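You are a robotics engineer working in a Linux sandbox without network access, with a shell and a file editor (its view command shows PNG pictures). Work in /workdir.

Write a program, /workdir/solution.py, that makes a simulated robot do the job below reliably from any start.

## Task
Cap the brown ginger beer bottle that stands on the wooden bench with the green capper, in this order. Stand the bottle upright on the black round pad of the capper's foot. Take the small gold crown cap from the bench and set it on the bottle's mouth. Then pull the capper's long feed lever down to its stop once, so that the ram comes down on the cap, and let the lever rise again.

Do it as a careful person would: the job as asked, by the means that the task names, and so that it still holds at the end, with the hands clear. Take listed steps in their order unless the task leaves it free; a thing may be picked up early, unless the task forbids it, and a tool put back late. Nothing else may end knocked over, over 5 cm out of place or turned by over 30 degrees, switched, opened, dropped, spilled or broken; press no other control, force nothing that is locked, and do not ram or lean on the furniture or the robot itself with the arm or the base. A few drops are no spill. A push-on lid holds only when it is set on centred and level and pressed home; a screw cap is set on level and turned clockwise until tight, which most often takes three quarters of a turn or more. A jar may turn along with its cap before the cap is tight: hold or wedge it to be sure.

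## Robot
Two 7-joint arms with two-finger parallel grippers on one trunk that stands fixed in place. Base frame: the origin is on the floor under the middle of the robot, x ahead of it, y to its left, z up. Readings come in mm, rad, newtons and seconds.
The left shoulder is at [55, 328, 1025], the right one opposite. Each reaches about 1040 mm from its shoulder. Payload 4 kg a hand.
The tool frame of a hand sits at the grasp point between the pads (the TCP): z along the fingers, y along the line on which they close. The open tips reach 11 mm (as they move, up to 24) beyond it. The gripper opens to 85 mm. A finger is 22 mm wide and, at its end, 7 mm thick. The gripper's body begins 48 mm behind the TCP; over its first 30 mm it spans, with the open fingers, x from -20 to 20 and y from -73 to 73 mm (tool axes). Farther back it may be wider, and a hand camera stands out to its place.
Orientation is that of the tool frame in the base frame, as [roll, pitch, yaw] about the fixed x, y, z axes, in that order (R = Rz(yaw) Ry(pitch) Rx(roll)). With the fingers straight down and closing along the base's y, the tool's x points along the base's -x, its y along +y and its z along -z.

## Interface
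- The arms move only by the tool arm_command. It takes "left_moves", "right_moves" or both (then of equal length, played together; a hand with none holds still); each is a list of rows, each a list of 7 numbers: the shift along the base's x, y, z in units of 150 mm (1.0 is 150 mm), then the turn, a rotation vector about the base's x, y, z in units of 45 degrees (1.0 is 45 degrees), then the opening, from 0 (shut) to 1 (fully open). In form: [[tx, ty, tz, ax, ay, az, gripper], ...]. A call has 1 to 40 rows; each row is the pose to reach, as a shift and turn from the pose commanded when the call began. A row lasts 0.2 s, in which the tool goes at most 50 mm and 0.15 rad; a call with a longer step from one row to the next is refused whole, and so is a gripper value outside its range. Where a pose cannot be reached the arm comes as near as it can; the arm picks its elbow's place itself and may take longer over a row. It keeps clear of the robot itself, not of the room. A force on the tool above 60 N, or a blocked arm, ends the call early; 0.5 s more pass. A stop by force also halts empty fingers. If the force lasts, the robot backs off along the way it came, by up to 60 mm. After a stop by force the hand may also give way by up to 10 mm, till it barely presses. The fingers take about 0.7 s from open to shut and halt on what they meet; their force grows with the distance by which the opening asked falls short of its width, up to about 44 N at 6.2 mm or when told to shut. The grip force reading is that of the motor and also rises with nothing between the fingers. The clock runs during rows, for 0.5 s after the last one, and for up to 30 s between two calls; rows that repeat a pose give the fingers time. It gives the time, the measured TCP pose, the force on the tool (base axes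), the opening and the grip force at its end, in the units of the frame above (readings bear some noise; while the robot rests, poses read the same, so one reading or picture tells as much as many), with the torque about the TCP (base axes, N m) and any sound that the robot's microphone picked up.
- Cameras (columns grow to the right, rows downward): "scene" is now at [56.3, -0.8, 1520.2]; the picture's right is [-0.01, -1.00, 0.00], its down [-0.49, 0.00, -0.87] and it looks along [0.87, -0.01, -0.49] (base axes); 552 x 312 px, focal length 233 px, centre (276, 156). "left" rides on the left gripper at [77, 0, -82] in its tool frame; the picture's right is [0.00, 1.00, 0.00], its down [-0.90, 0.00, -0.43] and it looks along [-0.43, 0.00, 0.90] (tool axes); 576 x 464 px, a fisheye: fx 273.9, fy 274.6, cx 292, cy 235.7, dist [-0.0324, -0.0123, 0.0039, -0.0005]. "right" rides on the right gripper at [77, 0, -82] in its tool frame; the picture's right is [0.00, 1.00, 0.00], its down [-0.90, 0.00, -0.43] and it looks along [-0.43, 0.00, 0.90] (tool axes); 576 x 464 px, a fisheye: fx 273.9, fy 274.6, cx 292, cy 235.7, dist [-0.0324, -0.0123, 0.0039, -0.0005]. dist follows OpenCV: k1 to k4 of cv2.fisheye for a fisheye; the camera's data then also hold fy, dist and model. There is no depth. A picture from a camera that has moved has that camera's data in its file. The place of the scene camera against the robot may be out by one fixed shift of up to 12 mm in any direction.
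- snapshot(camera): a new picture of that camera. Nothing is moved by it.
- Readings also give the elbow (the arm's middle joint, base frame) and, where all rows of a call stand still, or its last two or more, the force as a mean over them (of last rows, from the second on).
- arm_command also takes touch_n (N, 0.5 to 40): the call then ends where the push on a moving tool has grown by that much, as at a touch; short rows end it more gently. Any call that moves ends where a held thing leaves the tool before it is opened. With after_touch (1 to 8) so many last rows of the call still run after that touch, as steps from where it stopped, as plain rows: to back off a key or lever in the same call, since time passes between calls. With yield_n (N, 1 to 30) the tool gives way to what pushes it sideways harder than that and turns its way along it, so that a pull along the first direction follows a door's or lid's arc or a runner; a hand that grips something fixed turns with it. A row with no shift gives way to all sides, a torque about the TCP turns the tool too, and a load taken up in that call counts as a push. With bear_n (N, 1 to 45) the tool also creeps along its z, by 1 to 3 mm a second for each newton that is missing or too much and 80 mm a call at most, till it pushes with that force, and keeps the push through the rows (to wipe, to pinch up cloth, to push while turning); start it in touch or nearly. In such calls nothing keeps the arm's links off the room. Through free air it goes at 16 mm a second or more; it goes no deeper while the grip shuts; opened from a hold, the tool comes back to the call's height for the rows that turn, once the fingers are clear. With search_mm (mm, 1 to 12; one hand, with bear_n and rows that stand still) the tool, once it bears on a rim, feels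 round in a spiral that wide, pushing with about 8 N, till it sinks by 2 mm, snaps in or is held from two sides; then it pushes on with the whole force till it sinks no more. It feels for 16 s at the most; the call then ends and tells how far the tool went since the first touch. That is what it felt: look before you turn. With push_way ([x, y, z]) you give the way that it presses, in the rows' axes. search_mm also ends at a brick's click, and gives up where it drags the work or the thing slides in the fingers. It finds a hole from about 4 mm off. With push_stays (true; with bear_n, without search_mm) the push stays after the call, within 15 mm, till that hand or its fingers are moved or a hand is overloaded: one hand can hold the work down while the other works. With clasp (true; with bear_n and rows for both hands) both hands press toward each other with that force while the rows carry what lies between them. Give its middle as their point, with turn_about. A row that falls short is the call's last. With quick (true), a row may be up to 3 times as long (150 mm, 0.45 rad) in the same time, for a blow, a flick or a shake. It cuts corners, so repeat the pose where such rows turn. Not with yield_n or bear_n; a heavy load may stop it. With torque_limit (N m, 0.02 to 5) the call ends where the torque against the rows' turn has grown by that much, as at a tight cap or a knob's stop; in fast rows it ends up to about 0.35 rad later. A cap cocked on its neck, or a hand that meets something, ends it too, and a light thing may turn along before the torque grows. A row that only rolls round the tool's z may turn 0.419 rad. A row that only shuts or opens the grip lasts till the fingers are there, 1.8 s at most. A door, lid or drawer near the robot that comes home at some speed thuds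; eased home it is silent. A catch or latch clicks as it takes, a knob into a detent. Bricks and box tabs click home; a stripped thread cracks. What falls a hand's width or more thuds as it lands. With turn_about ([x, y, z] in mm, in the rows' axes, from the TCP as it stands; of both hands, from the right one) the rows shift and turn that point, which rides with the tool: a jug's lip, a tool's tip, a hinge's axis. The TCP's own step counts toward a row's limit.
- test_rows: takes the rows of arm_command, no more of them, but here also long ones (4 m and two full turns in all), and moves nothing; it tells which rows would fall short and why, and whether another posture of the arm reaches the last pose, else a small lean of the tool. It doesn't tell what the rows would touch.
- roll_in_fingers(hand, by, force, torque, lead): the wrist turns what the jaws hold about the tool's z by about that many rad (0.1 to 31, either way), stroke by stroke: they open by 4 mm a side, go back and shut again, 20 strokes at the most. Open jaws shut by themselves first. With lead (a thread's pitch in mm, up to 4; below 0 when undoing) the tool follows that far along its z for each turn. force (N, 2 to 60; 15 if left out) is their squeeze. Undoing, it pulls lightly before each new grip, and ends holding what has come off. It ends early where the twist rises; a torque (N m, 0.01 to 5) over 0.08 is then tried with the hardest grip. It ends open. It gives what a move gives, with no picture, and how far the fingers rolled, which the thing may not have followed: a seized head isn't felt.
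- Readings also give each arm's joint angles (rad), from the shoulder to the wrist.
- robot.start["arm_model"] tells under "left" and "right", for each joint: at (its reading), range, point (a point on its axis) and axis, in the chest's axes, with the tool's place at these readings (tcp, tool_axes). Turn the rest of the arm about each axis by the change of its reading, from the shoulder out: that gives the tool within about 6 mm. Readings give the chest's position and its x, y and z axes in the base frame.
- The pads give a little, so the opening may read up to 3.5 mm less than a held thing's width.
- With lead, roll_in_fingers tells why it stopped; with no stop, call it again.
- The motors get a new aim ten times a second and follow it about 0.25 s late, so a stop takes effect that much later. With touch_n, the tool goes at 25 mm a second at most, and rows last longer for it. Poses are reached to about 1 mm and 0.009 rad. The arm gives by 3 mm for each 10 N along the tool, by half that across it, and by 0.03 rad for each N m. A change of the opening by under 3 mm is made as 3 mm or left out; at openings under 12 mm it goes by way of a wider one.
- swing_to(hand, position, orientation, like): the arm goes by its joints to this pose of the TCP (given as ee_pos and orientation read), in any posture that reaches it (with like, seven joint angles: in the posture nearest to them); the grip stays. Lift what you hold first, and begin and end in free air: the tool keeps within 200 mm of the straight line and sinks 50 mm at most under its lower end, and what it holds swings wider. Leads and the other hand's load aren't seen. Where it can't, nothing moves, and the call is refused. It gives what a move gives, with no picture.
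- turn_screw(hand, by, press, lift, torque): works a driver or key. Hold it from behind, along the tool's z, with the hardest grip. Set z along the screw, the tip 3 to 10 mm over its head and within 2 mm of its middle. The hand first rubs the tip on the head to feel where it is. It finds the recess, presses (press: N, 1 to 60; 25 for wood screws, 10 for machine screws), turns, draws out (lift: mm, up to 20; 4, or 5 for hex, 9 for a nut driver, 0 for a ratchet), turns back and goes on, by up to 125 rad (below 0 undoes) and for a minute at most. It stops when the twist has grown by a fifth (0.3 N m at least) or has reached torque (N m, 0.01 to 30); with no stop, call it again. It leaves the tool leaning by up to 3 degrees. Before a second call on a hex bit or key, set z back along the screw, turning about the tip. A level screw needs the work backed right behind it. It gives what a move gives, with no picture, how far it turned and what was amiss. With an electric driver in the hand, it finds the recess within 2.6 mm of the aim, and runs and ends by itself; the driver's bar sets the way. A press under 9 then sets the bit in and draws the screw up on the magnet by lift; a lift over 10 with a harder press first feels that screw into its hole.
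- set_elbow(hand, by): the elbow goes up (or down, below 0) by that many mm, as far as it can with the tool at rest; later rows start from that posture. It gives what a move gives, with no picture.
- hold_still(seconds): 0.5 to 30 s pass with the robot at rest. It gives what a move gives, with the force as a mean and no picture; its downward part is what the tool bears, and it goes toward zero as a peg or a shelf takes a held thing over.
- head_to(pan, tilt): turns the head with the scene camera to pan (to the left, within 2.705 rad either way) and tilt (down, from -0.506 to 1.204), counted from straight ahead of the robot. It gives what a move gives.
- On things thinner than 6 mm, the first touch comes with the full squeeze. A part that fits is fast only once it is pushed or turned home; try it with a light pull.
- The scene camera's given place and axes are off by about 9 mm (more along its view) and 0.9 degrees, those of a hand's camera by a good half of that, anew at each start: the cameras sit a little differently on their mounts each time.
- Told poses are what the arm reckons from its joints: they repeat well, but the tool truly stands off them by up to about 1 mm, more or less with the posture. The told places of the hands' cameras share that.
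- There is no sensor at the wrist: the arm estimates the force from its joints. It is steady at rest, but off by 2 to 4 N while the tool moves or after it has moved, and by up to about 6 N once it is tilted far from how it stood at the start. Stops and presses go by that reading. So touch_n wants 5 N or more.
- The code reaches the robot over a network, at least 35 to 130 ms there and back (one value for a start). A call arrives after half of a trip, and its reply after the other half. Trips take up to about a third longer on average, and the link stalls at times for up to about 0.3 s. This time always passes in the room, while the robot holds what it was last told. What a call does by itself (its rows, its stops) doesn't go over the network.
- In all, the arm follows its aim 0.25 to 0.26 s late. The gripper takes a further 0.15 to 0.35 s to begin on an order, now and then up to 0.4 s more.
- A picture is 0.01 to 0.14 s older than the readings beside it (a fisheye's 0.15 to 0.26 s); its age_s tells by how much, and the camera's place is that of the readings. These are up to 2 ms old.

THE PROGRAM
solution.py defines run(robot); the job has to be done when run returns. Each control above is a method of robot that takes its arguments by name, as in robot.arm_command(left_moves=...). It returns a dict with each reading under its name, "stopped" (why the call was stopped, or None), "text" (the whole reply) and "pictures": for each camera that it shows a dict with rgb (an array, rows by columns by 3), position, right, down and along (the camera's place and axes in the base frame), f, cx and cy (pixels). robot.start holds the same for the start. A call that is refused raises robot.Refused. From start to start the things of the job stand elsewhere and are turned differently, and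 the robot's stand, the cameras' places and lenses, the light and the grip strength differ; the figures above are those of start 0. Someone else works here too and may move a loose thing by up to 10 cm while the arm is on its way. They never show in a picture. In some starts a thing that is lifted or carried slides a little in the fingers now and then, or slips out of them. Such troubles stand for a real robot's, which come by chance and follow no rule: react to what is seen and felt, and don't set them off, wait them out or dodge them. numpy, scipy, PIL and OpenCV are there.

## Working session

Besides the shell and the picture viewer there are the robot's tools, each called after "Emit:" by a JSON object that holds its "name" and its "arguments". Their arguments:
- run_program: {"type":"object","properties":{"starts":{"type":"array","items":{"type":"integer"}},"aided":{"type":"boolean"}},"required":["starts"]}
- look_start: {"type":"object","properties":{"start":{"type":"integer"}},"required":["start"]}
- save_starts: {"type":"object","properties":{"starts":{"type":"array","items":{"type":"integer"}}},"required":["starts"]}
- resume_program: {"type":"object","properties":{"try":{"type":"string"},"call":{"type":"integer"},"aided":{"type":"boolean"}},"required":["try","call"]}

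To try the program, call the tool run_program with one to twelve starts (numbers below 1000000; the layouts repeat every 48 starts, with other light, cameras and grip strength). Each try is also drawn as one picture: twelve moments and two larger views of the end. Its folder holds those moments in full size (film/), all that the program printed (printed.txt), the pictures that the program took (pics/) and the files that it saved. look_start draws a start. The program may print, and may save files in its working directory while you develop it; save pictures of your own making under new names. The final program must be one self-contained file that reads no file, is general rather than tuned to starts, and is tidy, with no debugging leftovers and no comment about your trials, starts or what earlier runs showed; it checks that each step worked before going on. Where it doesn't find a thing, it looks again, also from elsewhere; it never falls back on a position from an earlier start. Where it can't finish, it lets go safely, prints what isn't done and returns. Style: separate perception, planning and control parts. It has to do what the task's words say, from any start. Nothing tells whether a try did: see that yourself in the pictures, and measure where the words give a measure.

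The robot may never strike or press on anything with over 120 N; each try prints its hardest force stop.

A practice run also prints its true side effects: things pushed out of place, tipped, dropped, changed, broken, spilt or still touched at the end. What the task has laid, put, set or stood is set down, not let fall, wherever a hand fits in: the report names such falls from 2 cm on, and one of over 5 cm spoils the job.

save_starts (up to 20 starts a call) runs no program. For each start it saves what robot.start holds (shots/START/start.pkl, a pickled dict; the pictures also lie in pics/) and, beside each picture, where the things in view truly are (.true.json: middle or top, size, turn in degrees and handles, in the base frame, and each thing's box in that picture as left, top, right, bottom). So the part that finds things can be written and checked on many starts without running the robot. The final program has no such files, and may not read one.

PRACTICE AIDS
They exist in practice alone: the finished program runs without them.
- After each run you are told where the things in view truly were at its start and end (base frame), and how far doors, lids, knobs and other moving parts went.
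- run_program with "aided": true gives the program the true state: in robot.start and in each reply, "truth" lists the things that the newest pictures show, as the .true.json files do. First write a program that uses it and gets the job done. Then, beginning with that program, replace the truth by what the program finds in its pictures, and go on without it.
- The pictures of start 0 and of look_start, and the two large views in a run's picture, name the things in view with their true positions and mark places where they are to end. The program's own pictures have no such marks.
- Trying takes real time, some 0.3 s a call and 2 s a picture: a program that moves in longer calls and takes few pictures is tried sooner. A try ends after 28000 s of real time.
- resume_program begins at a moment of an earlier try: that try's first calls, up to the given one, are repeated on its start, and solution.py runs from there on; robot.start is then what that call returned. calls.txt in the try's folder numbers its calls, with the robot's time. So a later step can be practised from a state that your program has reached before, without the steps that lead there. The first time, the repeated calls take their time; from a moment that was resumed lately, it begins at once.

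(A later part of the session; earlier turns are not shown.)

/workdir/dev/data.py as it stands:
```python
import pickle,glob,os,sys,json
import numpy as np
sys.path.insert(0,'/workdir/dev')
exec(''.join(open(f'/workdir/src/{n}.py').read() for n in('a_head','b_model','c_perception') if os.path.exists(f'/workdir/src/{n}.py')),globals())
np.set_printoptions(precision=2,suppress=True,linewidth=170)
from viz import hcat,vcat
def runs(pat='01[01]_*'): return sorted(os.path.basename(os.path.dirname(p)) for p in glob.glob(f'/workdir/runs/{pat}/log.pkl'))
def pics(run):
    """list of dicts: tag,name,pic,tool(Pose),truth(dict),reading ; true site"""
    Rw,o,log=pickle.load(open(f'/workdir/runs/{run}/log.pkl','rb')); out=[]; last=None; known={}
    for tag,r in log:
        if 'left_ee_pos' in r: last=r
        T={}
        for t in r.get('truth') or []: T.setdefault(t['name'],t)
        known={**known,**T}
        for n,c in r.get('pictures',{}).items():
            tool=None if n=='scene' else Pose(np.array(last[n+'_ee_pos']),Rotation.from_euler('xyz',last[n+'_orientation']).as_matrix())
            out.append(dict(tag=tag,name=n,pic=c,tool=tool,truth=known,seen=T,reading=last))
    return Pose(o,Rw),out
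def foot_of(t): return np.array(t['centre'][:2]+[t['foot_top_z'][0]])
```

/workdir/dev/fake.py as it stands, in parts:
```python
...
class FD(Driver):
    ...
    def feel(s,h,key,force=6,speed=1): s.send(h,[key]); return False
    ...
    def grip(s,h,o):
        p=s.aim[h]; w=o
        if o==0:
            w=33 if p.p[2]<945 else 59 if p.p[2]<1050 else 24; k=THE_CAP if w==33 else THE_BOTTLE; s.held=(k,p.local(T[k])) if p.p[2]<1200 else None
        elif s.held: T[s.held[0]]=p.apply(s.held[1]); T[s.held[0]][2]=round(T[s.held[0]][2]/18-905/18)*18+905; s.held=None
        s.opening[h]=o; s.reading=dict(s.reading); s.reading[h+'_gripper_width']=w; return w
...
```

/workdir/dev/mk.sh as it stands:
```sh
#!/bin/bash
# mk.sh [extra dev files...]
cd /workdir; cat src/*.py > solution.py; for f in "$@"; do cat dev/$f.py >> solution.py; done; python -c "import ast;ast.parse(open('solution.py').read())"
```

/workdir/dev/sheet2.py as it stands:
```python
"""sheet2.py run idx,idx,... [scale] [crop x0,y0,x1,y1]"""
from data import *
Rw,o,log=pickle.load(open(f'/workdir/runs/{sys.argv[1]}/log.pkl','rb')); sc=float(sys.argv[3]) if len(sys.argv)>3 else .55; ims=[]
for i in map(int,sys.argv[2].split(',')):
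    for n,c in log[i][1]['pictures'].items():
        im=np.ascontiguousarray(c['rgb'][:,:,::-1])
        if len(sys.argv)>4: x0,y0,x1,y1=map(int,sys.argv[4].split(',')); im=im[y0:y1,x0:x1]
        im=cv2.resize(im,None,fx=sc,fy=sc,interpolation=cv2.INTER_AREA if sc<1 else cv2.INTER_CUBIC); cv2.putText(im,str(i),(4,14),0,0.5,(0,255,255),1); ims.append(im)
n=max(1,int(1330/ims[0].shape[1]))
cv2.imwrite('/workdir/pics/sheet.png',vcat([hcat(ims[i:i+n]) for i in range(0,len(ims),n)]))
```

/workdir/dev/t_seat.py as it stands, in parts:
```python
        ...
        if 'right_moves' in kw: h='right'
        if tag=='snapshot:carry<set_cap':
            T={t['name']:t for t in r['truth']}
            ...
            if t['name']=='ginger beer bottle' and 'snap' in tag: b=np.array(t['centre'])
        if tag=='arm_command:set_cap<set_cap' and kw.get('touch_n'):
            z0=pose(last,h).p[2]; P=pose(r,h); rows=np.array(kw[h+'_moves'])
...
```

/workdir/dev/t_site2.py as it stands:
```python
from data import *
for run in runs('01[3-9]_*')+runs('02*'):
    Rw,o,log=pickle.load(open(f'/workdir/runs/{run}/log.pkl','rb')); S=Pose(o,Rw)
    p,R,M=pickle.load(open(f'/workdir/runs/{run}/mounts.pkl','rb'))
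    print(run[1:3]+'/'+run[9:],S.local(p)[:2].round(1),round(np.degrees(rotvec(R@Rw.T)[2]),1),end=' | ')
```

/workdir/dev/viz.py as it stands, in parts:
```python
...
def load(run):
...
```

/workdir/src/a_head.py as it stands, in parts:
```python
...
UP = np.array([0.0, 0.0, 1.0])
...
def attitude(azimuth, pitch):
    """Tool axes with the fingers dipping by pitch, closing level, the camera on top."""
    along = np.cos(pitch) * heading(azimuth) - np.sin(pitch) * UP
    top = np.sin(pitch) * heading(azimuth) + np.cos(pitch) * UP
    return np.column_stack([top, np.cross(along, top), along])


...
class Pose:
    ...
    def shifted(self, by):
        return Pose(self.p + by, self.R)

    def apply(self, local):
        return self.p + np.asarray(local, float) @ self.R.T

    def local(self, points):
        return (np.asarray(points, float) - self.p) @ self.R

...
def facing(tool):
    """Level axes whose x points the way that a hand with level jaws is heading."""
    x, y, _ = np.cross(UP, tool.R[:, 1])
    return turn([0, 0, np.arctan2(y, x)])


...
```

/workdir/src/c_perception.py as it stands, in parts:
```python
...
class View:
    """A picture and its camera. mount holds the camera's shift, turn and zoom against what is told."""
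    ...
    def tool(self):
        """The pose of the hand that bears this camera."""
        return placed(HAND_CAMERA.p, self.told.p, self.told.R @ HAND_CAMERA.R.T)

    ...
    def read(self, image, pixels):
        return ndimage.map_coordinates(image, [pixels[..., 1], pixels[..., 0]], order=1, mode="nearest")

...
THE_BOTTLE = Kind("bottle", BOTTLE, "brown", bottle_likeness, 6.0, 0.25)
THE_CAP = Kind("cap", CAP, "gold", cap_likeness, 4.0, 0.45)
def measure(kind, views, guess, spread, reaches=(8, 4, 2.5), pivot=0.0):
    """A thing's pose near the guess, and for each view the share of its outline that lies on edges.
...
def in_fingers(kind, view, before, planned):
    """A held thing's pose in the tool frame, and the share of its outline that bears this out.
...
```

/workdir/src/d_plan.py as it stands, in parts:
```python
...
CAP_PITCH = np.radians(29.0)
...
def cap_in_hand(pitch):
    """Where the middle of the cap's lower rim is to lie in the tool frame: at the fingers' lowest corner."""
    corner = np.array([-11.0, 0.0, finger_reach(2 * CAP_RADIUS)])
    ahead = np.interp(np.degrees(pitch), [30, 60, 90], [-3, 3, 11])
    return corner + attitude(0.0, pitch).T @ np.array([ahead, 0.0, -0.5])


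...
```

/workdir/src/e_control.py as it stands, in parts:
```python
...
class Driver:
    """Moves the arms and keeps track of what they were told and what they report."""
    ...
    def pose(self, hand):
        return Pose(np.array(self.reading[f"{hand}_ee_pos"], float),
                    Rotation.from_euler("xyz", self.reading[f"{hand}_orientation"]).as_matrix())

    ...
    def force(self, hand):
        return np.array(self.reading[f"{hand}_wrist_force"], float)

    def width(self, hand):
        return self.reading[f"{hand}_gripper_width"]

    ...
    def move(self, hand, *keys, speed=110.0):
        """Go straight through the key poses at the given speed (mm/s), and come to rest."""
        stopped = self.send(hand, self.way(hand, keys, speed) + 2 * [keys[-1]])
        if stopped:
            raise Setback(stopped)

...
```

```bash
cd /workdir/dev; python lg.py 021_start97 63 113 | grep -v "follow" | cut -c1-165 | sed 's/arm_command://; s/snapshot:/pic:/; s/ STOP .*/ STOP/; s/   */ /g'; python t_site2.py | tr '|' '\n' | tail -4; cat t_seat.py
```

```text
63 pic:come_to<fetch tle[ -9. -1. 1029.]t0 cap[-100. -141. 908.]t0 in[-21. 1. 26.]
64 take<take r t149.1 p[-105. -128.9 934.7] F[0. 0. 0.] w43.6 n3
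65 take<take r t151.2 p[-105. -129. 926.4] F[-0. -0. 2.] w43.6 n9 STOP
66 take<take r t152.3 p[-105. -128.8 926.4] F[-0. 1. 1.] w43.6 n5 STOP
67 take<take r t153.5 p[-104.9 -128.8 927.6] F[-1. -0. -0.] w43.6 n3
68 take<take r t154.9 p[-104.9 -128.8 927.6] F[-1. -0. -0.] w32.5 n1
69 set_cap<set_cap r t156.5 p[-104.3 -129.7 958.7] F[-0. -1. -1.] w32.5 n5
70 pic:watch<set_cap tle[ -9. -1. 1029.]t0 cap[ -98. -143. 940.]t1 in[-9. 1. 22.]
71 set_cap<set_cap r t157.8 p[-105.7 -127.6 967.7] F[-0. 0. 0.] w32.5 n3
72 set_cap<set_cap r t161.8 p[-83.8 101.5 977.8] F[ 0. -2. -0.] w32.0 n17
73 seat_cap<set_cap r t164.3 p[ -54.3 67. 1091.6] F[-0. -0. -0.] w32.0 n10
74 pic:watch<seat_cap tle[ -9. -1. 1029.]t0 cap[ -43. 52. 1075.]t16 in[-12. 1. 22.]
75 seat_cap<set_cap r t166.4 p[ -41. 49.4 1154.5] F[ 0. -0. 0.] w32.0 n7
76 pic:watch<seat_cap tle[ -9. -1. 1029.]t0 cap[ -29. 34. 1138.]t16 in[-12. 1. 23.]
77 seat_cap<set_cap r t168.9 p[ -19.7 13.9 1156.2] F[-2. 1. 3.] w32.0 n9
78 seat_cap<set_cap r t171.5 p[ -15.9 9.6 1156.6] F[-1. 2. 1.] w32.0 n10
79 seat_cap<set_cap r t172.7 p[ -15.9 9.8 1156.6] F[ 1. 1. -0.] w32.0 n7 STOP
80 seat_cap<set_cap r t174.0 p[ -15.7 9.8 1156.5] F[1. 0. 0.] w32.0 n8 STOP
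81 put_back<let_go r t182.6 p[-86.5 60.6 982.9] F[-1. 0. -1.] w32.0 n40
82 put_back<let_go r t187.8 p[-104.9 -130.1 964.1] F[-1. 0. 1.] w32.0 n23
83 put_back<let_go r t192.2 p[-104.5 -130. 931.5] F[-0. 1. 1.] w32.0 n23 STOP
84 put_back<let_go r t193.5 p[-104.5 -129.9 931.3] F[-0. 0. 0.] w32.0 n7 STOP
85 open_hand<let_go r t194.7 p[-104.4 -129.9 931.4] F[ 0. 1. -0.] w43.6 n1
86 let_go r t196.2 p[-117.6 -108.5 940.8] F[-0. -0. 1.] w43.6 n5
87 pic:set_cap<set_cap tle[ -9. -1. 1029.]t0 cap[-100. -142. 908.]t0
89 pic:come_to<fetch tle[ -9. -1. 1029.]t0 cap[-100. -142. 908.]t0
90 come_to<fetch r t214.0 p[-104.2 -131. 938.9] F[-2. -1. 0.] w43.6 n7
91 pic:come_to<fetch tle[ -9. -1. 1029.]t0 cap[-100. -142. 908.]t0 in[-21. 2. 25.]
92 take<take r t215.4 p[-103.7 -130.1 933.7] F[-2. -2. 1.] w43.6 n3
93 take<take r t217.3 p[-104.1 -130. 926.3] F[-0. 0. 1.] w43.6 n9 STOP
94 take<take r t218.4 p[-104.1 -129.9 926.4] F[-0. 1. 1.] w43.6 n5 STOP
95 take<take r t219.6 p[-104.2 -130.1 927.7] F[1. 0. 1.] w43.6 n3
96 take<take r t221.3 p[-104.5 -130.2 927.8] F[-2. -0. 1.] w32.0 n1
97 set_cap<set_cap r t222.9 p[-103.9 -131.1 959. ] F[ 1. -1. -0.] w32.0 n5
98 pic:watch<set_cap tle[ -9. -1. 1029.]t0 cap[ -99. -143. 940.]t0 in[-10. 2. 20.]
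99 set_cap<set_cap r t224.1 p[-104.4 -130.6 968. ] F[-1. -2. 0.] w32.0 n3
100 set_cap<set_cap r t227.7 p[-105.7 75. 978. ] F[-1. -2. -0.] w32.0 n15
101 seat_cap<set_cap r t230.3 p[ -69.4 48.3 1091.8] F[ 0. -0. -0.] w32.0 n10
102 pic:watch<seat_cap tle[ -9. -1. 1029.]t0 cap[ -56. 37. 1076.]t16 in[-11. 2. 21.]
103 seat_cap<set_cap r t232.4 p[ -51. 36.4 1155.4] F[-0. -0. 1.] w32.0 n7
104 pic:watch<seat_cap tle[ -9. -1. 1029.]t0 cap[ -38. 25. 1140.]t17 in[-11. 2. 20.]
105 seat_cap<set_cap r t234.7 p[ -21.1 9.8 1157.3] F[-1. 0. 4.] w32.0 n8
106 seat_cap<set_cap r t237.3 p[ -15.9 7.4 1157.5] F[-0. -0. 3.] w32.0 n10
107 seat_cap<set_cap r t239.0 p[ -16.5 6.2 1151.7] F[-0. -0. 0.] w32.0 n7 STOP
108 seat_cap<set_cap r t240.6 p[ -16.3 6.1 1143.9] F[-0. -1. 0.] w32.0 n5
109 seat_cap<set_cap r t241.6 p[ -16.3 6.1 1144. ] F[-0. -1. 0.] w32.0 n2
110 open_hand<set_cap r t242.7 p[ -16.3 6.1 1144. ] F[ 0. -1. 0.] w44.4 n1
111 set_cap<set_cap r t245.3 p[ -90.3 58.2 1151.1] F[ 2. -1. -1.] w44.4 n10
112 pic:set_cap<set_cap tle[ -14. 3. 1029.]t0
113 pic:sees_capped<set_cap tle[ -14. 3. 1029.]t0
 21/110 [-0.1  0.4] 0.0 
 21/128 [-2.4  0.2] -0.1 
 21/97 [ 2.9 -2. ] -0.1 
 from data import *
for run in runs(sys.argv[1]):
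    Rw,o,log=pickle.load(open(f'/workdir/runs/{run}/log.pkl','rb')); S=Pose(o,Rw); inh=None; last=None
    def pose(r,h): return Pose(np.array(r[h+'_ee_pos']),Rotation.from_euler('xyz',r[h+'_orientation']).as_matrix())
    for i,(tag,r) in enumerate(log):
        kw=r.get('kw',{})
        if 'left_moves' in kw: h='left'
        if 'right_moves' in kw: h='right'
        if tag=='snapshot:carry<set_cap':
            T={t['name']:t for t in r['truth']}
            if 'crown cap' in T: inh=pose(last,h).local(T['crown cap']['centre'])
        for t in r.get('truth') or []:
            if t['name']=='ginger beer bottle' and 'snap' in tag: b=np.array(t['centre'])
        if tag=='arm_command:set_cap<set_cap' and kw.get('touch_n'):
            z0=pose(last,h).p[2]; P=pose(r,h); rows=np.array(kw[h+'_moves'])
            print(run,i,'in',inh.round(1),'cap-bottle',(S.R.T@(P.apply(inh)-b)).round(1),'went',round(P.p[2]-z0,1),'stop' if r['stopped'] else '',r['stopped'] and r['stopped'][11:17],'F0',last[h+'_wrist_force'][2],'F',r[h+'_wrist_force'][2], 'w',r[h+'_gripper_width'])
        if 'left_ee_pos' in r: last=r
```

```bash
cd /workdir/dev; cat > t_rel.py <<'EOF'
from data import *
exec(open('/workdir/src/d_plan.py').read(),globals())
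np.set_printoptions(precision=1)
def cases(pat):
    out=[]
    for run in [r for p in pat for r in runs(p)]:
        try: p_,R_,M=pickle.load(open(f'/workdir/runs/{run}/mounts.pkl','rb'))
        except Exception: continue
        S,P=pics(run); idx=[i for i,p in enumerate(P) if p['name']!='scene' and 'crown cap' in p['seen'] and 'ginger beer bottle' in p['seen'] and ('seat_cap' in p['tag'] or 'carry<set_cap' in p['tag'] or 'watch<set_cap' in p['tag'])]
        for i in idx:
            if i-1 in idx and 1125<P[i]['seen']['crown cap']['centre'][2]<1150 and P[i]['seen']['crown cap']['tilt']<40 and P[i]['name'] in M:
                out.append((run,[P[j]['pic'] for j in(i-2,i-1,i)],M[P[i]['name']],P[i]['seen'],P[i-2]['name']==P[i]['name']))
    return out
if __name__=='__main__':
    C=cases(['01[3-9]_*','02*']); pickle.dump(C,open('rel.pkl','wb'))
    planned=Pose(cap_in_hand(CAP_PITCH),attitude(0.,CAP_PITCH).T)
    for run,pp,m,T,ok in C:
        V=[View(p,m) for p in pp]; F=facing(V[2].tool); seen=planned
        for v in V[0 if ok else 1:]: seen,sh=in_fingers(THE_CAP,v,seen,planned)
        cap=V[2].tool.apply(seen.apply([0,0,3.4])); b=np.array(T['ginger beer bottle']['centre'])-106*UP
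        bot,s2=measure(THE_BOTTLE,V[1:],Pose(b,np.eye(3)),[4,4,2,0,0])
        ec=(cap-T['crown cap']['centre'])@F; eb=(bot.p-b)@F
        print(run[1:3]+'/'+run[9:],'cap',ec,'bot',eb,'rel',eb-ec,round(sh,2),np.round(s2,1))
EOF
python t_rel.py; python sheet2.py 021_start97 70,74,76,102,104,112 0.75
```

```text
13/11 cap [ 0.2  1.7 -1.2] bot [ 3.3  0.8 -2.6] rel [ 3.1 -0.9 -1.4] 0.59 [0.6 0.5]
13/11 cap [ 0.2  1.6 -1.1] bot [ 2.4  1.4 -2.4] rel [ 2.2 -0.2 -1.4] 0.73 [0.6 0.6]
13/18 cap [-0.7 -0.  -0.9] bot [-0.2  0.8 -0.5] rel [0.4 0.9 0.3] 0.7 [0.7 0.5]
13/21 cap [-0.8 -0.6 -1.4] bot [ 0.9 -0.2 -2.1] rel [ 1.7  0.4 -0.6] 0.72 [0.6 0.5]
13/24 cap [-0.1 -0.2  0. ] bot [ 0.7 -0.5 -0.6] rel [ 0.8 -0.3 -0.7] 0.73 [0.8 0.4]
13/29 cap [ 0.1 -0.7 -1.4] bot [ 1.5 -0.7 -1.6] rel [ 1.4 -0.  -0.3] 0.63 [0.9 0.5]
13/32 cap [-0.9  1.9 -1.2] bot [-0.4  1.5 -1.4] rel [ 0.6 -0.4 -0.2] 0.78 [0.6 0.6]
13/33 cap [ 1.6  0.7 -2.8] bot [ 2.2  1.2 -2.6] rel [0.6 0.5 0.2] 0.69 [0.7 0.5]
15/1 cap [-0.5  0.1 -0.8] bot [ 1.3  0.2 -1.6] rel [ 1.8  0.  -0.8] 0.67 [0.6 0.6]
15/18 cap [-0.3  0.1 -1. ] bot [ 0.2  0.4 -0.9] rel [0.5 0.3 0.1] 0.72 [0.7 0.5]
15/21 cap [-0.5  0.3  0.1] bot [ 0.4  0.2 -1.2] rel [ 0.9 -0.  -1.3] 0.68 [0.9 0.6]
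15/49 cap [-1.1 -0.5 -2. ] bot [ 0.8 -1.2 -3.6] rel [ 1.9 -0.7 -1.6] 0.64 [0.8 0.6]
15/50 cap [-0.5 -0.5 -0.7] bot [ 1.6 -0.4 -1. ] rel [ 2.1  0.1 -0.3] 0.64 [0.8 0.5]
15/53 cap [ 0.   0.1 -0.8] bot [ 1.1  0.5 -0.8] rel [1.  0.4 0. ] 0.62 [0.8 0.5]
17/7 cap [-0.6  1.5 -1.3] bot [ 0.3  2.4 -2.3] rel [ 0.9  0.9 -1. ] 0.7 [0.8 0.5]
19/10 cap [ 0.5 -0.2 -3.1] bot [ 2.  -0.8 -3.3] rel [ 1.5 -0.6 -0.2] 0.71 [0.6 0.6]
19/3 cap [ 0.2  0.4 -1.6] bot [ 0.2 -0.5 -0.8] rel [ 0.  -1.   0.9] 0.72 [0.7 0.4]
19/4 cap [-0.6  0.3  0.2] bot [ 2.5  0.2 -1.6] rel [ 3.1 -0.2 -1.8] 0.68 [0.8 0.6]
19/9 cap [-0.7 -0.9 -1.5] bot [ 1.3 -0.2 -2.6] rel [ 2.   0.6 -1.1] 0.76 [0.6 0.5]
20/98 cap [ 0.2 -0.2 -2.3] bot [ 0.9  0.4 -2.8] rel [ 0.8  0.6 -0.5] 0.67 [0.7 0.5]
21/110 cap [-0.6 -0.5 -1.4] bot [ 0.5  0.1 -1.7] rel [ 1.1  0.6 -0.3] 0.65 [0.8 0.4]
21/128 cap [ 0.   0.2 -1.5] bot [ 0.9 -0.6 -1.8] rel [ 0.8 -0.8 -0.2] 0.73 [0.8 0.7]
21/97 cap [-0.5  0.4  0.9] bot [1.8 0.9 0.2] rel [ 2.3  0.5 -0.7] 0.85 [0.4 0.4]
21/97 cap [0.2 2.  0.3] bot [1.6 1.7 0.7] rel [ 1.4 -0.3  0.4] 0.76 [0.4 0.5]
```

View /workdir/pics/sheet.png

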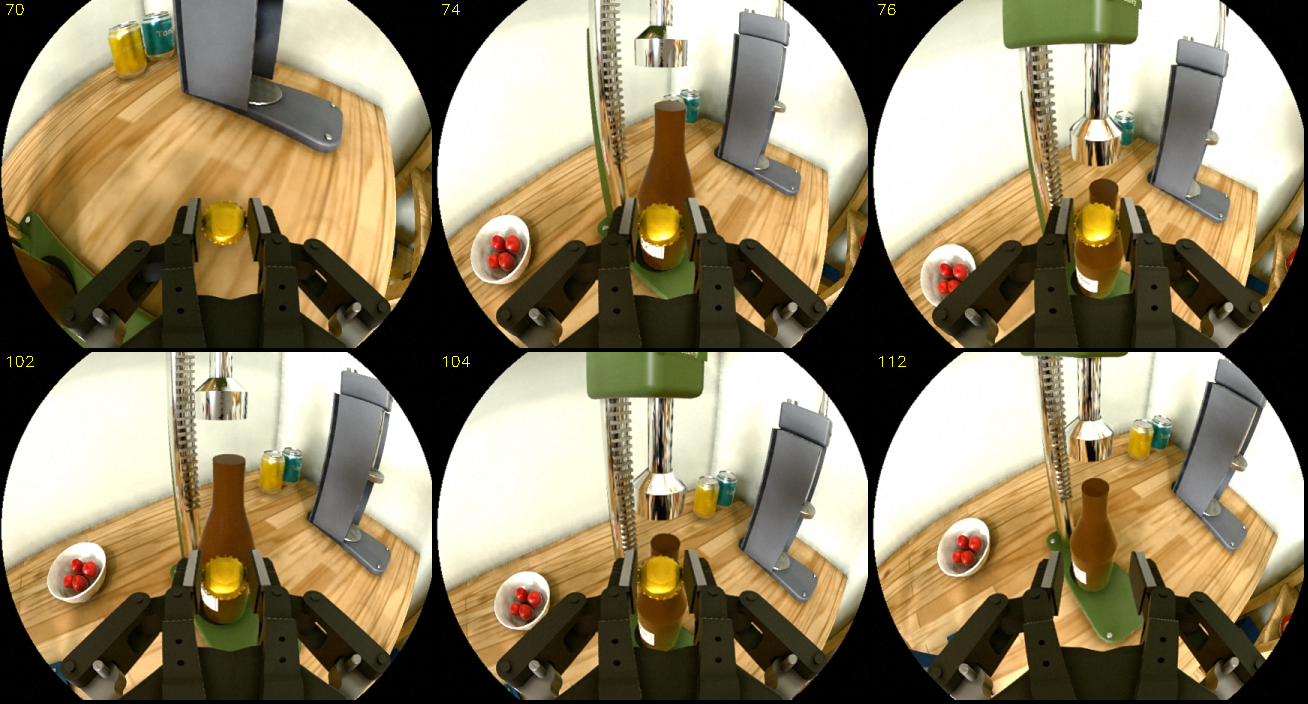

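```bash
cd /workdir; sed -n 105,112p runs/021_start97/calls.txt | cut -c1-200; cat > dev/x_rep.py <<'EOF'

def run(robot):
    import pickle
    np.set_printoptions(precision=1,suppress=True)
    Rw,o,log=pickle.load(open('/workdir/runs/021_start97/log.pkl','rb')); S=Pose(o,Rw)
    d=Driver(robot); h='right'; d.opening[h]=0.0; out=[]
    def note(tag):
        r=robot.snapshot(camera=h); out.append((tag,r)); T={t['name']:t for t in r['truth']}
        print(tag,S.local(d.pose(h).p),d.force(h),d.width(h),*[f"{n[-3:]}{S.local(T[n]['centre'])}t{T[n]['tilt']}" for n in('crown cap','ginger beer bottle') if n in T])
    note('start'); top=d.aim[h]
    for k in range(3):
        print(d.feel(h,top.shifted(-13.5*UP)),end=' '); note('feel')
    d.grip(h,44); note('open')
    d.move(h,d.aim[h].shifted(-20*facing(top)[:,0]),speed=30); note('back')
    pickle.dump((Rw,o,out),open('log.pkl','wb'))
EOF
dev/mk.sh x_rep
```

```text
105 234.7 s arm_command
106 237.3 s arm_command
107 239.0 s arm_command
108 240.6 s arm_command
109 241.6 s arm_command
110 242.7 s arm_command
111 245.3 s arm_command
112 245.4 s snapshot
```

Emit:
{"name": "resume_program", "arguments": {"try": "021_start97", "call": 106, "aided": true}}

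```text
start 97: the program ran to its end; ended at 245 s after 11 calls; force stops 0; side effects: crown cap tipped; crown cap was dropped, not set down; picture: runs/022_start97/film.png
truly, at the start (base frame, mm): ginger beer bottle middle [411.0, -59.0, 1011.0], turned -173.0 degrees; bottle capper foot top [590.0, -330.0, 923.0], turned -90.0 degrees; left ginger beer bottle's neck top [411.0, -59.0, 1111.0], turned -173.0 degrees; bottle capper lever middle [594.0, -363.0, 1378.0], turned to -0.0 degrees (shut 0.0, open 85.0); gingham jar cover middle [448.0, 367.0, 906.0], its own corners [[531.0, 445.0, 906.0], [374.0, 450.0, 906.0], [366.0, 293.0, 906.0], [524.0, 288.0, 906.0]], 100% lying open; capper ram middle [590.0, -330.0, 1232.0], slid to -0.0 (shut 0.0, open 50.0); ice cream maker switch middle [587.0, 502.0, 940.0], turned to -9.0 degrees (shut -9.0, open 9.0); fruit press plate middle [550.0, 80.0, 1250.0], slid to 0.0 (shut 0.0, open 172.0); fruit press crank middle [502.0, 80.0, 1312.0], turned to 0.0 degrees (shut 0.0, open 360.0); ice cream maker lid middle [697.0, 470.0, 1073.0], turned to -0.0 degrees (shut 0.0, open 100.0); gingham jar cover middle [448.0, 607.0, 905.0], its own corners [[524.0, 692.0, 906.0], [367.0, 683.0, 906.0], [373.0, 526.0, 906.0], [531.0, 535.0, 906.0]], 100% lying open; can crusher ram middle [550.0, -670.0, 1166.0], slid to -0.0 (shut 0.0, open 115.0); jam jar middle [88.0, -576.0, 1209.0], turned 136.0 degrees; ice cream maker middle [696.0, 470.0, 986.0], turned -90.0 degrees; food tin middle [86.0, -576.0, 895.0], turned 173.0 degrees
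truly, at the end (base frame, mm): ginger beer bottle middle [574.0, -326.0, 1029.0], turned 151.0 degrees; bottle capper foot top [590.0, -330.0, 923.0], turned -90.0 degrees; crown cap middle [401.0, -208.0, 908.0], turned -55.0 degrees; left ginger beer bottle's neck top [574.0, -326.0, 1129.0], turned 151.0 degrees; bottle capper lever middle [594.0, -363.0, 1378.0], turned to -0.0 degrees (shut 0.0, open 85.0); capper ram middle [590.0, -330.0, 1232.0], slid to 0.0 (shut 0.0, open 50.0); gingham jar cover middle [448.0, 367.0, 906.0], its own corners [[531.0, 445.0, 906.0], [374.0, 450.0, 906.0], [366.0, 293.0, 906.0], [524.0, 288.0, 906.0]], 100% lying open; fruit press plate middle [550.0, 80.0, 1250.0], slid to 0.0 (shut 0.0, open 172.0); fruit press crank middle [502.0, 80.0, 1312.0], turned to 0.0 degrees (shut 0.0, open 360.0); strawberry middle [768.0, -158.0, 924.0], turned -90.0 degrees; strawberry middle [745.0, -130.0, 925.0], turned -178.0 degrees; ice cream maker lid middle [697.0, 470.0, 1073.0], turned to -0.0 degrees (shut 0.0, open 100.0); berry bowl middle [770.0, -130.0, 926.0], turned -180.0 degrees; can crusher ram middle [550.0, -670.0, 1166.0], slid to -0.0 (shut 0.0, open 115.0); gingham jar cover middle [448.0, 607.0, 905.0], its own corners [[524.0, 692.0, 906.0], [367.0, 683.0, 906.0], [373.0, 526.0, 906.0], [531.0, 535.0, 906.0]], 100% lying open; strawberry middle [766.0, -106.0, 923.0], turned 92.0 degrees
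truly, parts that move: bottle capper lever turns from 0 (shut) to 85 (open) degrees: -0 at the start, -0 to -0 on the way, -0 at the end; capper ram slides from 0 (shut) to 50 (open) mm: -0 at the start, -0 to -0 on the way, 0 at the end; ice cream maker switch turns from -9 (shut) to 9 (open) degrees: -9 at the start, -9 to -9 on the way, -9 at the end; fruit press plate slides from 0 (shut) to 172 (open) mm: 0 at the start, 0 to 0 on the way, 0 at the end; fruit press crank turns from 0 (shut) to 360 (open) degrees: 0 at the start, 0 to 0 on the way, 0 at the end; ice cream maker lid turns from 0 (shut) to 100 (open) degrees: -0 at the start, -0 to -0 on the way, -0 at the end; can crusher ram slides from 0 (shut) to 115 (open) mm: -0 at the start, -0 to -0 on the way, -0 at the end; can crusher lever turns from 0 (shut) to 85 (open) degrees: -0 at the start, -0 to -0 on the way, -0 at the end
start [ -16.1    7.5 1157.4] [-0.5 -0.2  3.3] 32.0 cap[  -5.   -1. 1133.]t40 tle[   1.   -8. 1031.]t6
False feel [ -17.2    6.2 1142.9] [0.6 0.3 1.1] 32.0 cap[  -4.   -4. 1120.]t75 tle[   2.   -9. 1032.]t7
False feel [ -17.2    6.2 1143. ] [0.6 0.3 1.2] 32.0 cap[  -4.   -4. 1120.]t75 tle[   2.   -9. 1032.]t7
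False feel [ -17.2    6.2 1143. ] [0.6 0.3 1.2] 32.0 cap[  -4.   -4. 1120.]t75 tle[   2.   -9. 1032.]t7
open [ -17.     6.1 1142. ] [ 1.2 -0.1  1.7] 43.6 tle[ -16.    4. 1029.]t0
back [ -32.6   17.9 1142.5] [-0.4 -0.2 -0.5] 43.6 tle[ -16.    4. 1029.]t0
```

```bash
cd /workdir/dev; python sheet2.py 022_start97 0,1,4 1.4 140,60,450,380; python - <<'EOF'
from data import *
Rw,o,log=pickle.load(open('/workdir/runs/021_start97/log.pkl','rb')); S=Pose(o,Rw)
for i in (76,77,78,104,105,106):
    tag,r=log[i]
    print(i,tag,[(t['name'][-3:],S.local(t['centre']),t['tilt']) for t in r.get('truth') or [] if t['name'] in('crown cap','ginger beer bottle')], r.get('sound'), r['text'][-200:] if i==105 else '')
EOF
```

```text
76 snapshot:watch<seat_cap [('tle', array([  -9.,   -1., 1029.]), 0), ('cap', array([ -29.,   34., 1138.]), 16)] None 
77 arm_command:seat_cap<set_cap [('tle', array([  -9.,   -1., 1029.]), 0), ('cap', array([  -8.,   -1., 1137.]), 17)] None 
78 arm_command:seat_cap<set_cap [('tle', array([  -9.,   -1., 1029.]), 0), ('cap', array([  -8.,   -1., 1133.]), 0)] None 
104 snapshot:watch<seat_cap [('tle', array([  -9.,   -1., 1029.]), 0), ('cap', array([ -38.,   25., 1140.]), 17)] None 
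105 arm_command:seat_cap<set_cap [('tle', array([   0.,   -9., 1031.]), 6), ('cap', array([  -7.,   -2., 1137.]), 21)] None nts allow a turn about the tool's z of: [3.84, -2.094]
chest position: [-0.1, 0.2, 1024.7]
chest axes: [[1.0, 0.0, 0.0001], [0.0, 1.0, -0.0001], [-0.0001, 0.0001, 1.0]]
head pan, tilt: [-0.586, 0.698]
106 arm_command:seat_cap<set_cap [('tle', array([   1.,   -8., 1031.]), 6), ('cap', array([  -5.,   -1., 1133.]), 40)] None 
```

View /workdir/pics/sheet.png

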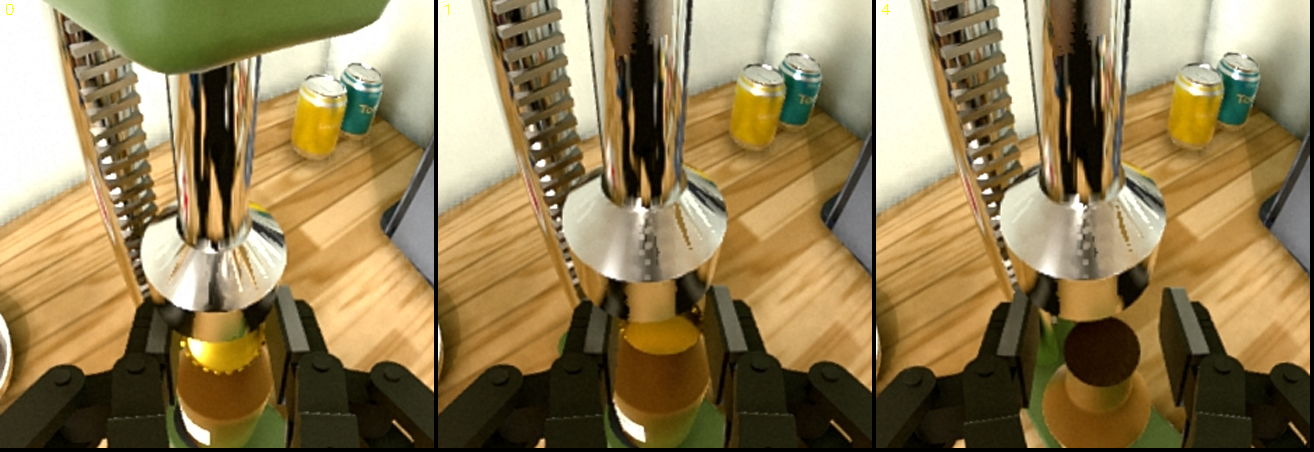

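```bash
cd /workdir/dev; cat > t_over.py <<'EOF'
from data import *
np.set_printoptions(precision=1)
for run in [r for p in sys.argv[1:] for r in runs(p)]:
    Rw,o,log=pickle.load(open(f'/workdir/runs/{run}/log.pkl','rb')); S=Pose(o,Rw); last=None
    for i,(tag,r) in enumerate(log):
        if tag=='snapshot:watch<seat_cap' and i+2<len(log) and log[i+1][0].startswith('arm_command:seat_cap') and log[i+2][0].startswith('arm_command:seat_cap'):
            h='left' if 'left_moves' in log[i+1][1]['kw'] else 'right'; s=run[1:3]+'/'+run[9:]; b0=None
            for q,tr in ((log[i-1][1],r),(log[i+1][1],)*2,(log[i+2][1],)*2):
                P=Pose(np.array(q[h+'_ee_pos']),Rotation.from_euler('xyz',q[h+'_orientation']).as_matrix()); T={t['name']:t for t in tr.get('truth') or []}
                if 'crown cap' not in T or 'ginger beer bottle' not in T: continue
                c=np.array(T['crown cap']['centre']); b=np.array(T['ginger beer bottle']['centre']); b0=b if b0 is None else b0; F=facing(P)
                s+=f" | p{np.degrees(np.arcsin(-P.R[2,2])):.0f} in{P.local(c).round()} c{((c-b0-106*UP)@F).round()} t{T['crown cap']['tilt']}/{T['ginger beer bottle']['tilt']} F{q[h+'_wrist_force'][2]:.0f}"
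            print(s.replace('.','').replace('  ',' ').replace('[ ','['))
EOF
python t_over.py '01[3-9]_*' '02[01]_*'
```

```text
15/1 | p13 in[-9 0 20] c[-48  1  6] t16/0 F1 | p13 in[-10  0 20] c[1 -1 4] t16/0 F1 | p29 in[-10  1 19] c[1 0 2] t0/0 F-2
15/18 | p13 in[-9 -0 21] c[-48 -0  6] t16/0 F-1 | p13 in[-9 0 21] c[0 0 5] t15/0 F-0 | p29 in[-9 -0 21] c[1 0 3] t1/0 F-1
15/21 | p13 in[-9 -0 20] c[-49  0  5] t16/0 F-0 | p13 in[-9 0 20] c[0 0 4] t16/0 F2 | p29 in[-9 -1 21] c[1 -0 2] t0/0 F-2
15/49 | p13 in[-7 -0 20] c[-47 -0  8] t16/0 F1 | p13 in[-7 -1 21] c[1 -1 3] t14/0 F2 | p29 in[-7 -1 20] c[2 -1 2] t2/0 F2
15/50 | p13 in[-8 -0 23] c[-48  0  6] t16/0 F-3 | p13 in[-8 0 24] c[1 -0 4] t16/0 F-2 | p29 in[-8 0 24] c[3 -0 3] t2/0 F-1
15/53 | p13 in[-9 1 20] c[-47 -0  6] t15/0 F2 | p13 in[-9 0 20] c[0 1 5] t16/0 F-0 | p29 in[-9 1 20] c[1 -1 3] t0/0 F-1
17/10 | p13 in[-9 -1 20] c[-49  0  4] t164/0 F2 | p12 in[-8 -1 20] c[2 0 5] t163/5 F7 | p27 in[-8 -1 20] c[1 1 6] t177/4 F9
17/10 | p13 in[-9 -2 19] c[-50  1  5] t164/0 F2 | p12 in[-9 -1 19] c[2 0 5] t163/5 F7 | p28 in[-7 -1 19] c[2 1 6] t171/5 F9
17/10 | p13 in[-8 -1 20] c[-53  0  7] t164/0 F2 | p12 in[-9 -1 19] c[0 0 5] t164/4 F7 | p28 in[-8 -1 19] c[-4 -0 5] t179/2 F6
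17/10 | p13 in[-8 -1 19] c[-53  0  5] t164/0 F3 | p12 in[-9 -1 20] c[2 0 4] t163/6 F8 | p28 in[-8 -0 19] c[1 1 4] t163/6 F9
17/10 | p13 in[-9 -1 18] c[-49 -0  5] t164/0 F2 | p12 in[-9 -1 19] c[1 -0 5] t163/5 F7 | p28 in[-9 -1 19] c[-1 -1 6] t178/4 F8
17/3 | p13 in[-10 -0 17] c[-49 -0  4] t164/0 F4 | p12 in[-10 -0 18] c[-1 1 5] t164/4 F7 | p28 in[-9 -0 16] c[-1 0 4] t180/0 F7
17/3 | p13 in[-10 -0 18] c[-49  0  3] t164/0 F1 | p12 in[-10  0 18] c[2 1 5] t164/5 F8 | p28 in[-8 -0 18] c[-1 -1 5] t173/4 F7
17/3 | p13 in[-9 -1 19] c[-52 -0  4] t164/0 F4 | p12 in[-10 -1 19] c[4 1 5] t164/5 F6 | p28 in[-8 -0 18] c[-1 -2 5] t175/4 F8
17/3 | p13 in[-10  0 19] c[-48  0  2] t165/0 F2 | p12 in[-10 -0 19] c[1 0 4] t164/6 F6 | p28 in[-9 -1 18] c[-2 -1 5] t173/5 F8
17/3 | p13 in[-9 -1 20] c[-50 -1  5] t164/0 F4 | p13 in[-10 -0 19] c[1 -1 5] t164/4 F7 | p29 in[-9 -1 19] c[-3 -1 5] t180/3 F8
17/3 | p13 in[-10 -0 18] c[-49 -1  3] t164/0 F4 | p13 in[-10 -0 18] c[0 0 5] t164/3 F8 | p29 in[-9 0 17] c[-1 -1 4] t180/0 F6
17/3 | p13 in[-9 -0 19] c[-50  0  4] t165/0 F4 | p12 in[-9 0 19] c[1 -0 5] t164/4 F10 | p28 in[-9 0 19] c[-3 0 5] t178/3 F9
17/3 | p13 in[-10 -0 18] c[-49 -1  4] t164/0 F3 | p12 in[-10 -0 18] c[1 1 5] t164/4 F8 | p28 in[-9 -0 18] c[-3 -1 5] t179/3 F9
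17/3 | p13 in[-9 -0 19] c[-48 -1  4] t165/0 F3 | p13 in[-10 -0 18] c[0 0 5] t164/4 F6 | p28 in[-9 -0 18] c[-4 -1 5] t180/3 F9
17/4 | p13 in[-10  0 20] c[-49 -0  2] t165/0 F3 | p12 in[-11  0 20] c[2 1 4] t163/6 F7 | p28 in[-10  0 19] c[-1 -1 4] t166/5 F10
17/4 | p13 in[-8 -0 22] c[-48  1  3] t165/0 F2 | p13 in[-9 0 23] c[-1 1 5] t165/3 F6 | p28 in[-8 -0 22] c[1 1 4] t180/0 F8
17/4 | p13 in[-11  0 19] c[-47 -0  1] t164/0 F2 | p12 in[-10  1 19] c[2 -1 2] t161/8 F6 | p28 in[-12 -0 19] c[1 -0 -5] t134/7 F4
17/4 | p13 in[-11  0 19] c[-38  2  3] t164/0 F2 | p12 in[-11 -0 19] c[1 1 5] t164/5 F7 | p28 in[-10  0 19] c[2 1 6] t177/5 F12
17/7 | p13 in[-8 1 20] c[-47  1  7] t16/0 F1 | p13 in[-8 2 21] c[1 1 5] t15/0 F-0 | p29 in[-8 1 20] c[1 1 0] t1/0 F-1
17/9 | p13 in[-9 -1 19] c[-51  0  5] t164/0 F4 | p13 in[-10 -0 19] c[0 0 5] t163/4 F9 | p28 in[-10 -0 19] c[-3 -0 5] t179/3 F10
17/9 | p13 in[-9 -0 19] c[-47  1  4] t165/0 F4 | p13 in[-8 -0 19] c[-0 1 6] t164/3 F8 | p29 in[-8 -0 18] c[-0 1 4] t180/0 F8
17/9 | p13 in[-9 -0 20] c[-48  0  5] t164/0 F3 | p12 in[-8 -0 20] c[1 1 6] t164/3 F10 | p29 in[-8 0 19] c[0 0 4] t180/0 F10
17/9 | p13 in[-9 -1 19] c[-51  0  5] t164/0 F3 | p12 in[-9 -0 19] c[1 1 5] t164/4 F9 | p28 in[-8 -0 18] c[-1 -1 6] t179/3 F9
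17/9 | p13 in[-9 -0 19] c[-51  0  5] t164/0 F3 | p13 in[-9 -0 20] c[0 1 5] t164/3 F9 | p29 in[-8 0 19] c[-1 1 4] t180/0 F9
17/9 | p13 in[-9 -0 19] c[-51  0  5] t165/0 F4 | p13 in[-10  0 18] c[0 -1 5] t164/4 F8 | p28 in[-9 -1 18] c[-3 -0 5] t179/2 F11
17/9 | p13 in[-10 -0 18] c[-49  0  4] t164/0 F5 | p13 in[-9 -0 18] c[0 0 5] t164/4 F8 | p28 in[-10 -0 17] c[-3 0 5] t179/3 F11
17/9 | p13 in[-8 -1 19] c[-48  1  6] t164/0 F5 | p13 in[-9 0 20] c[-1 -1 5] t164/3 F7 | p28 in[-9 -0 19] c[0 0 4] t179/0 F8
17/9 | p13 in[-9 -0 20] c[-47  0  4] t164/0 F4 | p12 in[-9 -0 20] c[2 -1 5] t164/5 F11 | p28 in[-8 -0 19] c[0 0 6] t179/4 F12
17/9 | p13 in[-9 -0 19] c[-49  1  4] t165/0 F6 | p12 in[-9 -0 19] c[1 0 5] t164/6 F10 | p28 in[-8 -0 19] c[-1 1 6] t175/5 F12
17/9 | p13 in[-10 -0 19] c[-54  2  5] t164/0 F6 | p13 in[-9 -0 19] c[-1 1 6] t164/3 F7 | p28 in[-8 -1 18] c[-1 1 4] t180/0 F9
17/9 | p13 in[-9 -0 19] c[-53  1  7] t164/0 F4 | p12 in[-9 0 19] c[1 -1 6] t164/3 F7 | p28 in[-8 -0 18] c[-1 1 4] t180/0 F8
19/10 | p13 in[-9 -1 20] c[-48 -1  8] t16/0 F2 | p13 in[-8 -1 20] c[1 -1 4] t15/0 F3 | p29 in[-9 -1 20] c[1 -0 -1] t1/0 F3
19/3 | p13 in[-8 0 21] c[-48 -1  7] t16/0 F2 | p13 in[-8 -0 21] c[-1 -1 6] t16/0 F3 | p29 in[-8 -0 21] c[1 -1 1] t0/0 F3
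19/4 | p13 in[-10  1 20] c[-49 -1  5] t16/0 F2 | p13 in[-10  0 20] c[1 0 4] t15/0 F2 | p29 in[-10  0 20] c[4 1 0] t0/0 F2
19/9 | p13 in[-8 -1 20] c[-47  1  7] t16/0 F4 | p13 in[-8 -0 20] c[1 0 3] t16/1 F4 | p29 in[-8 0 20] c[3 0 -1] t0/0 F3
20/98 | p13 in[-8 0 20] c[-49  0  8] t15/0 F-0 | p13 in[-7 0 21] c[1 1 5] t15/0 F1 | p29 in[-8 -0 20] c[1 1 0] t1/0 F1
21/110 | p13 in[-8 -0 22] c[-47 -8  6] t16/0 F-1 | p13 in[-8 -0 21] c[0 0 5] t15/0 F-0 | p29 in[-8 0 22] c[1 -1 0] t0/0 F-2
21/128 | p13 in[-9 0 20] c[-60 -1  7] t16/0 F0 | p13 in[-9 0 21] c[1 -1 4] t16/0 F1 | p29 in[-9 1 20] c[0 0 -1] t0/0 F-0
21/97 | p13 in[-12  1 23] c[-40  7  3] t16/0 F0 | p13 in[-14  1 23] c[1 1 2] t17/0 F3 | p29 in[-14  1 23] c[1 1 -2] t0/0 F1
21/97 | p12 in[-11  2 20] c[-39  5  5] t17/0 F1 | p13 in[-16  2 22] c[2 0 2] t21/6 F4 | p29 in[-15  1 24] c[3 2 -2] t40/6 F3
```

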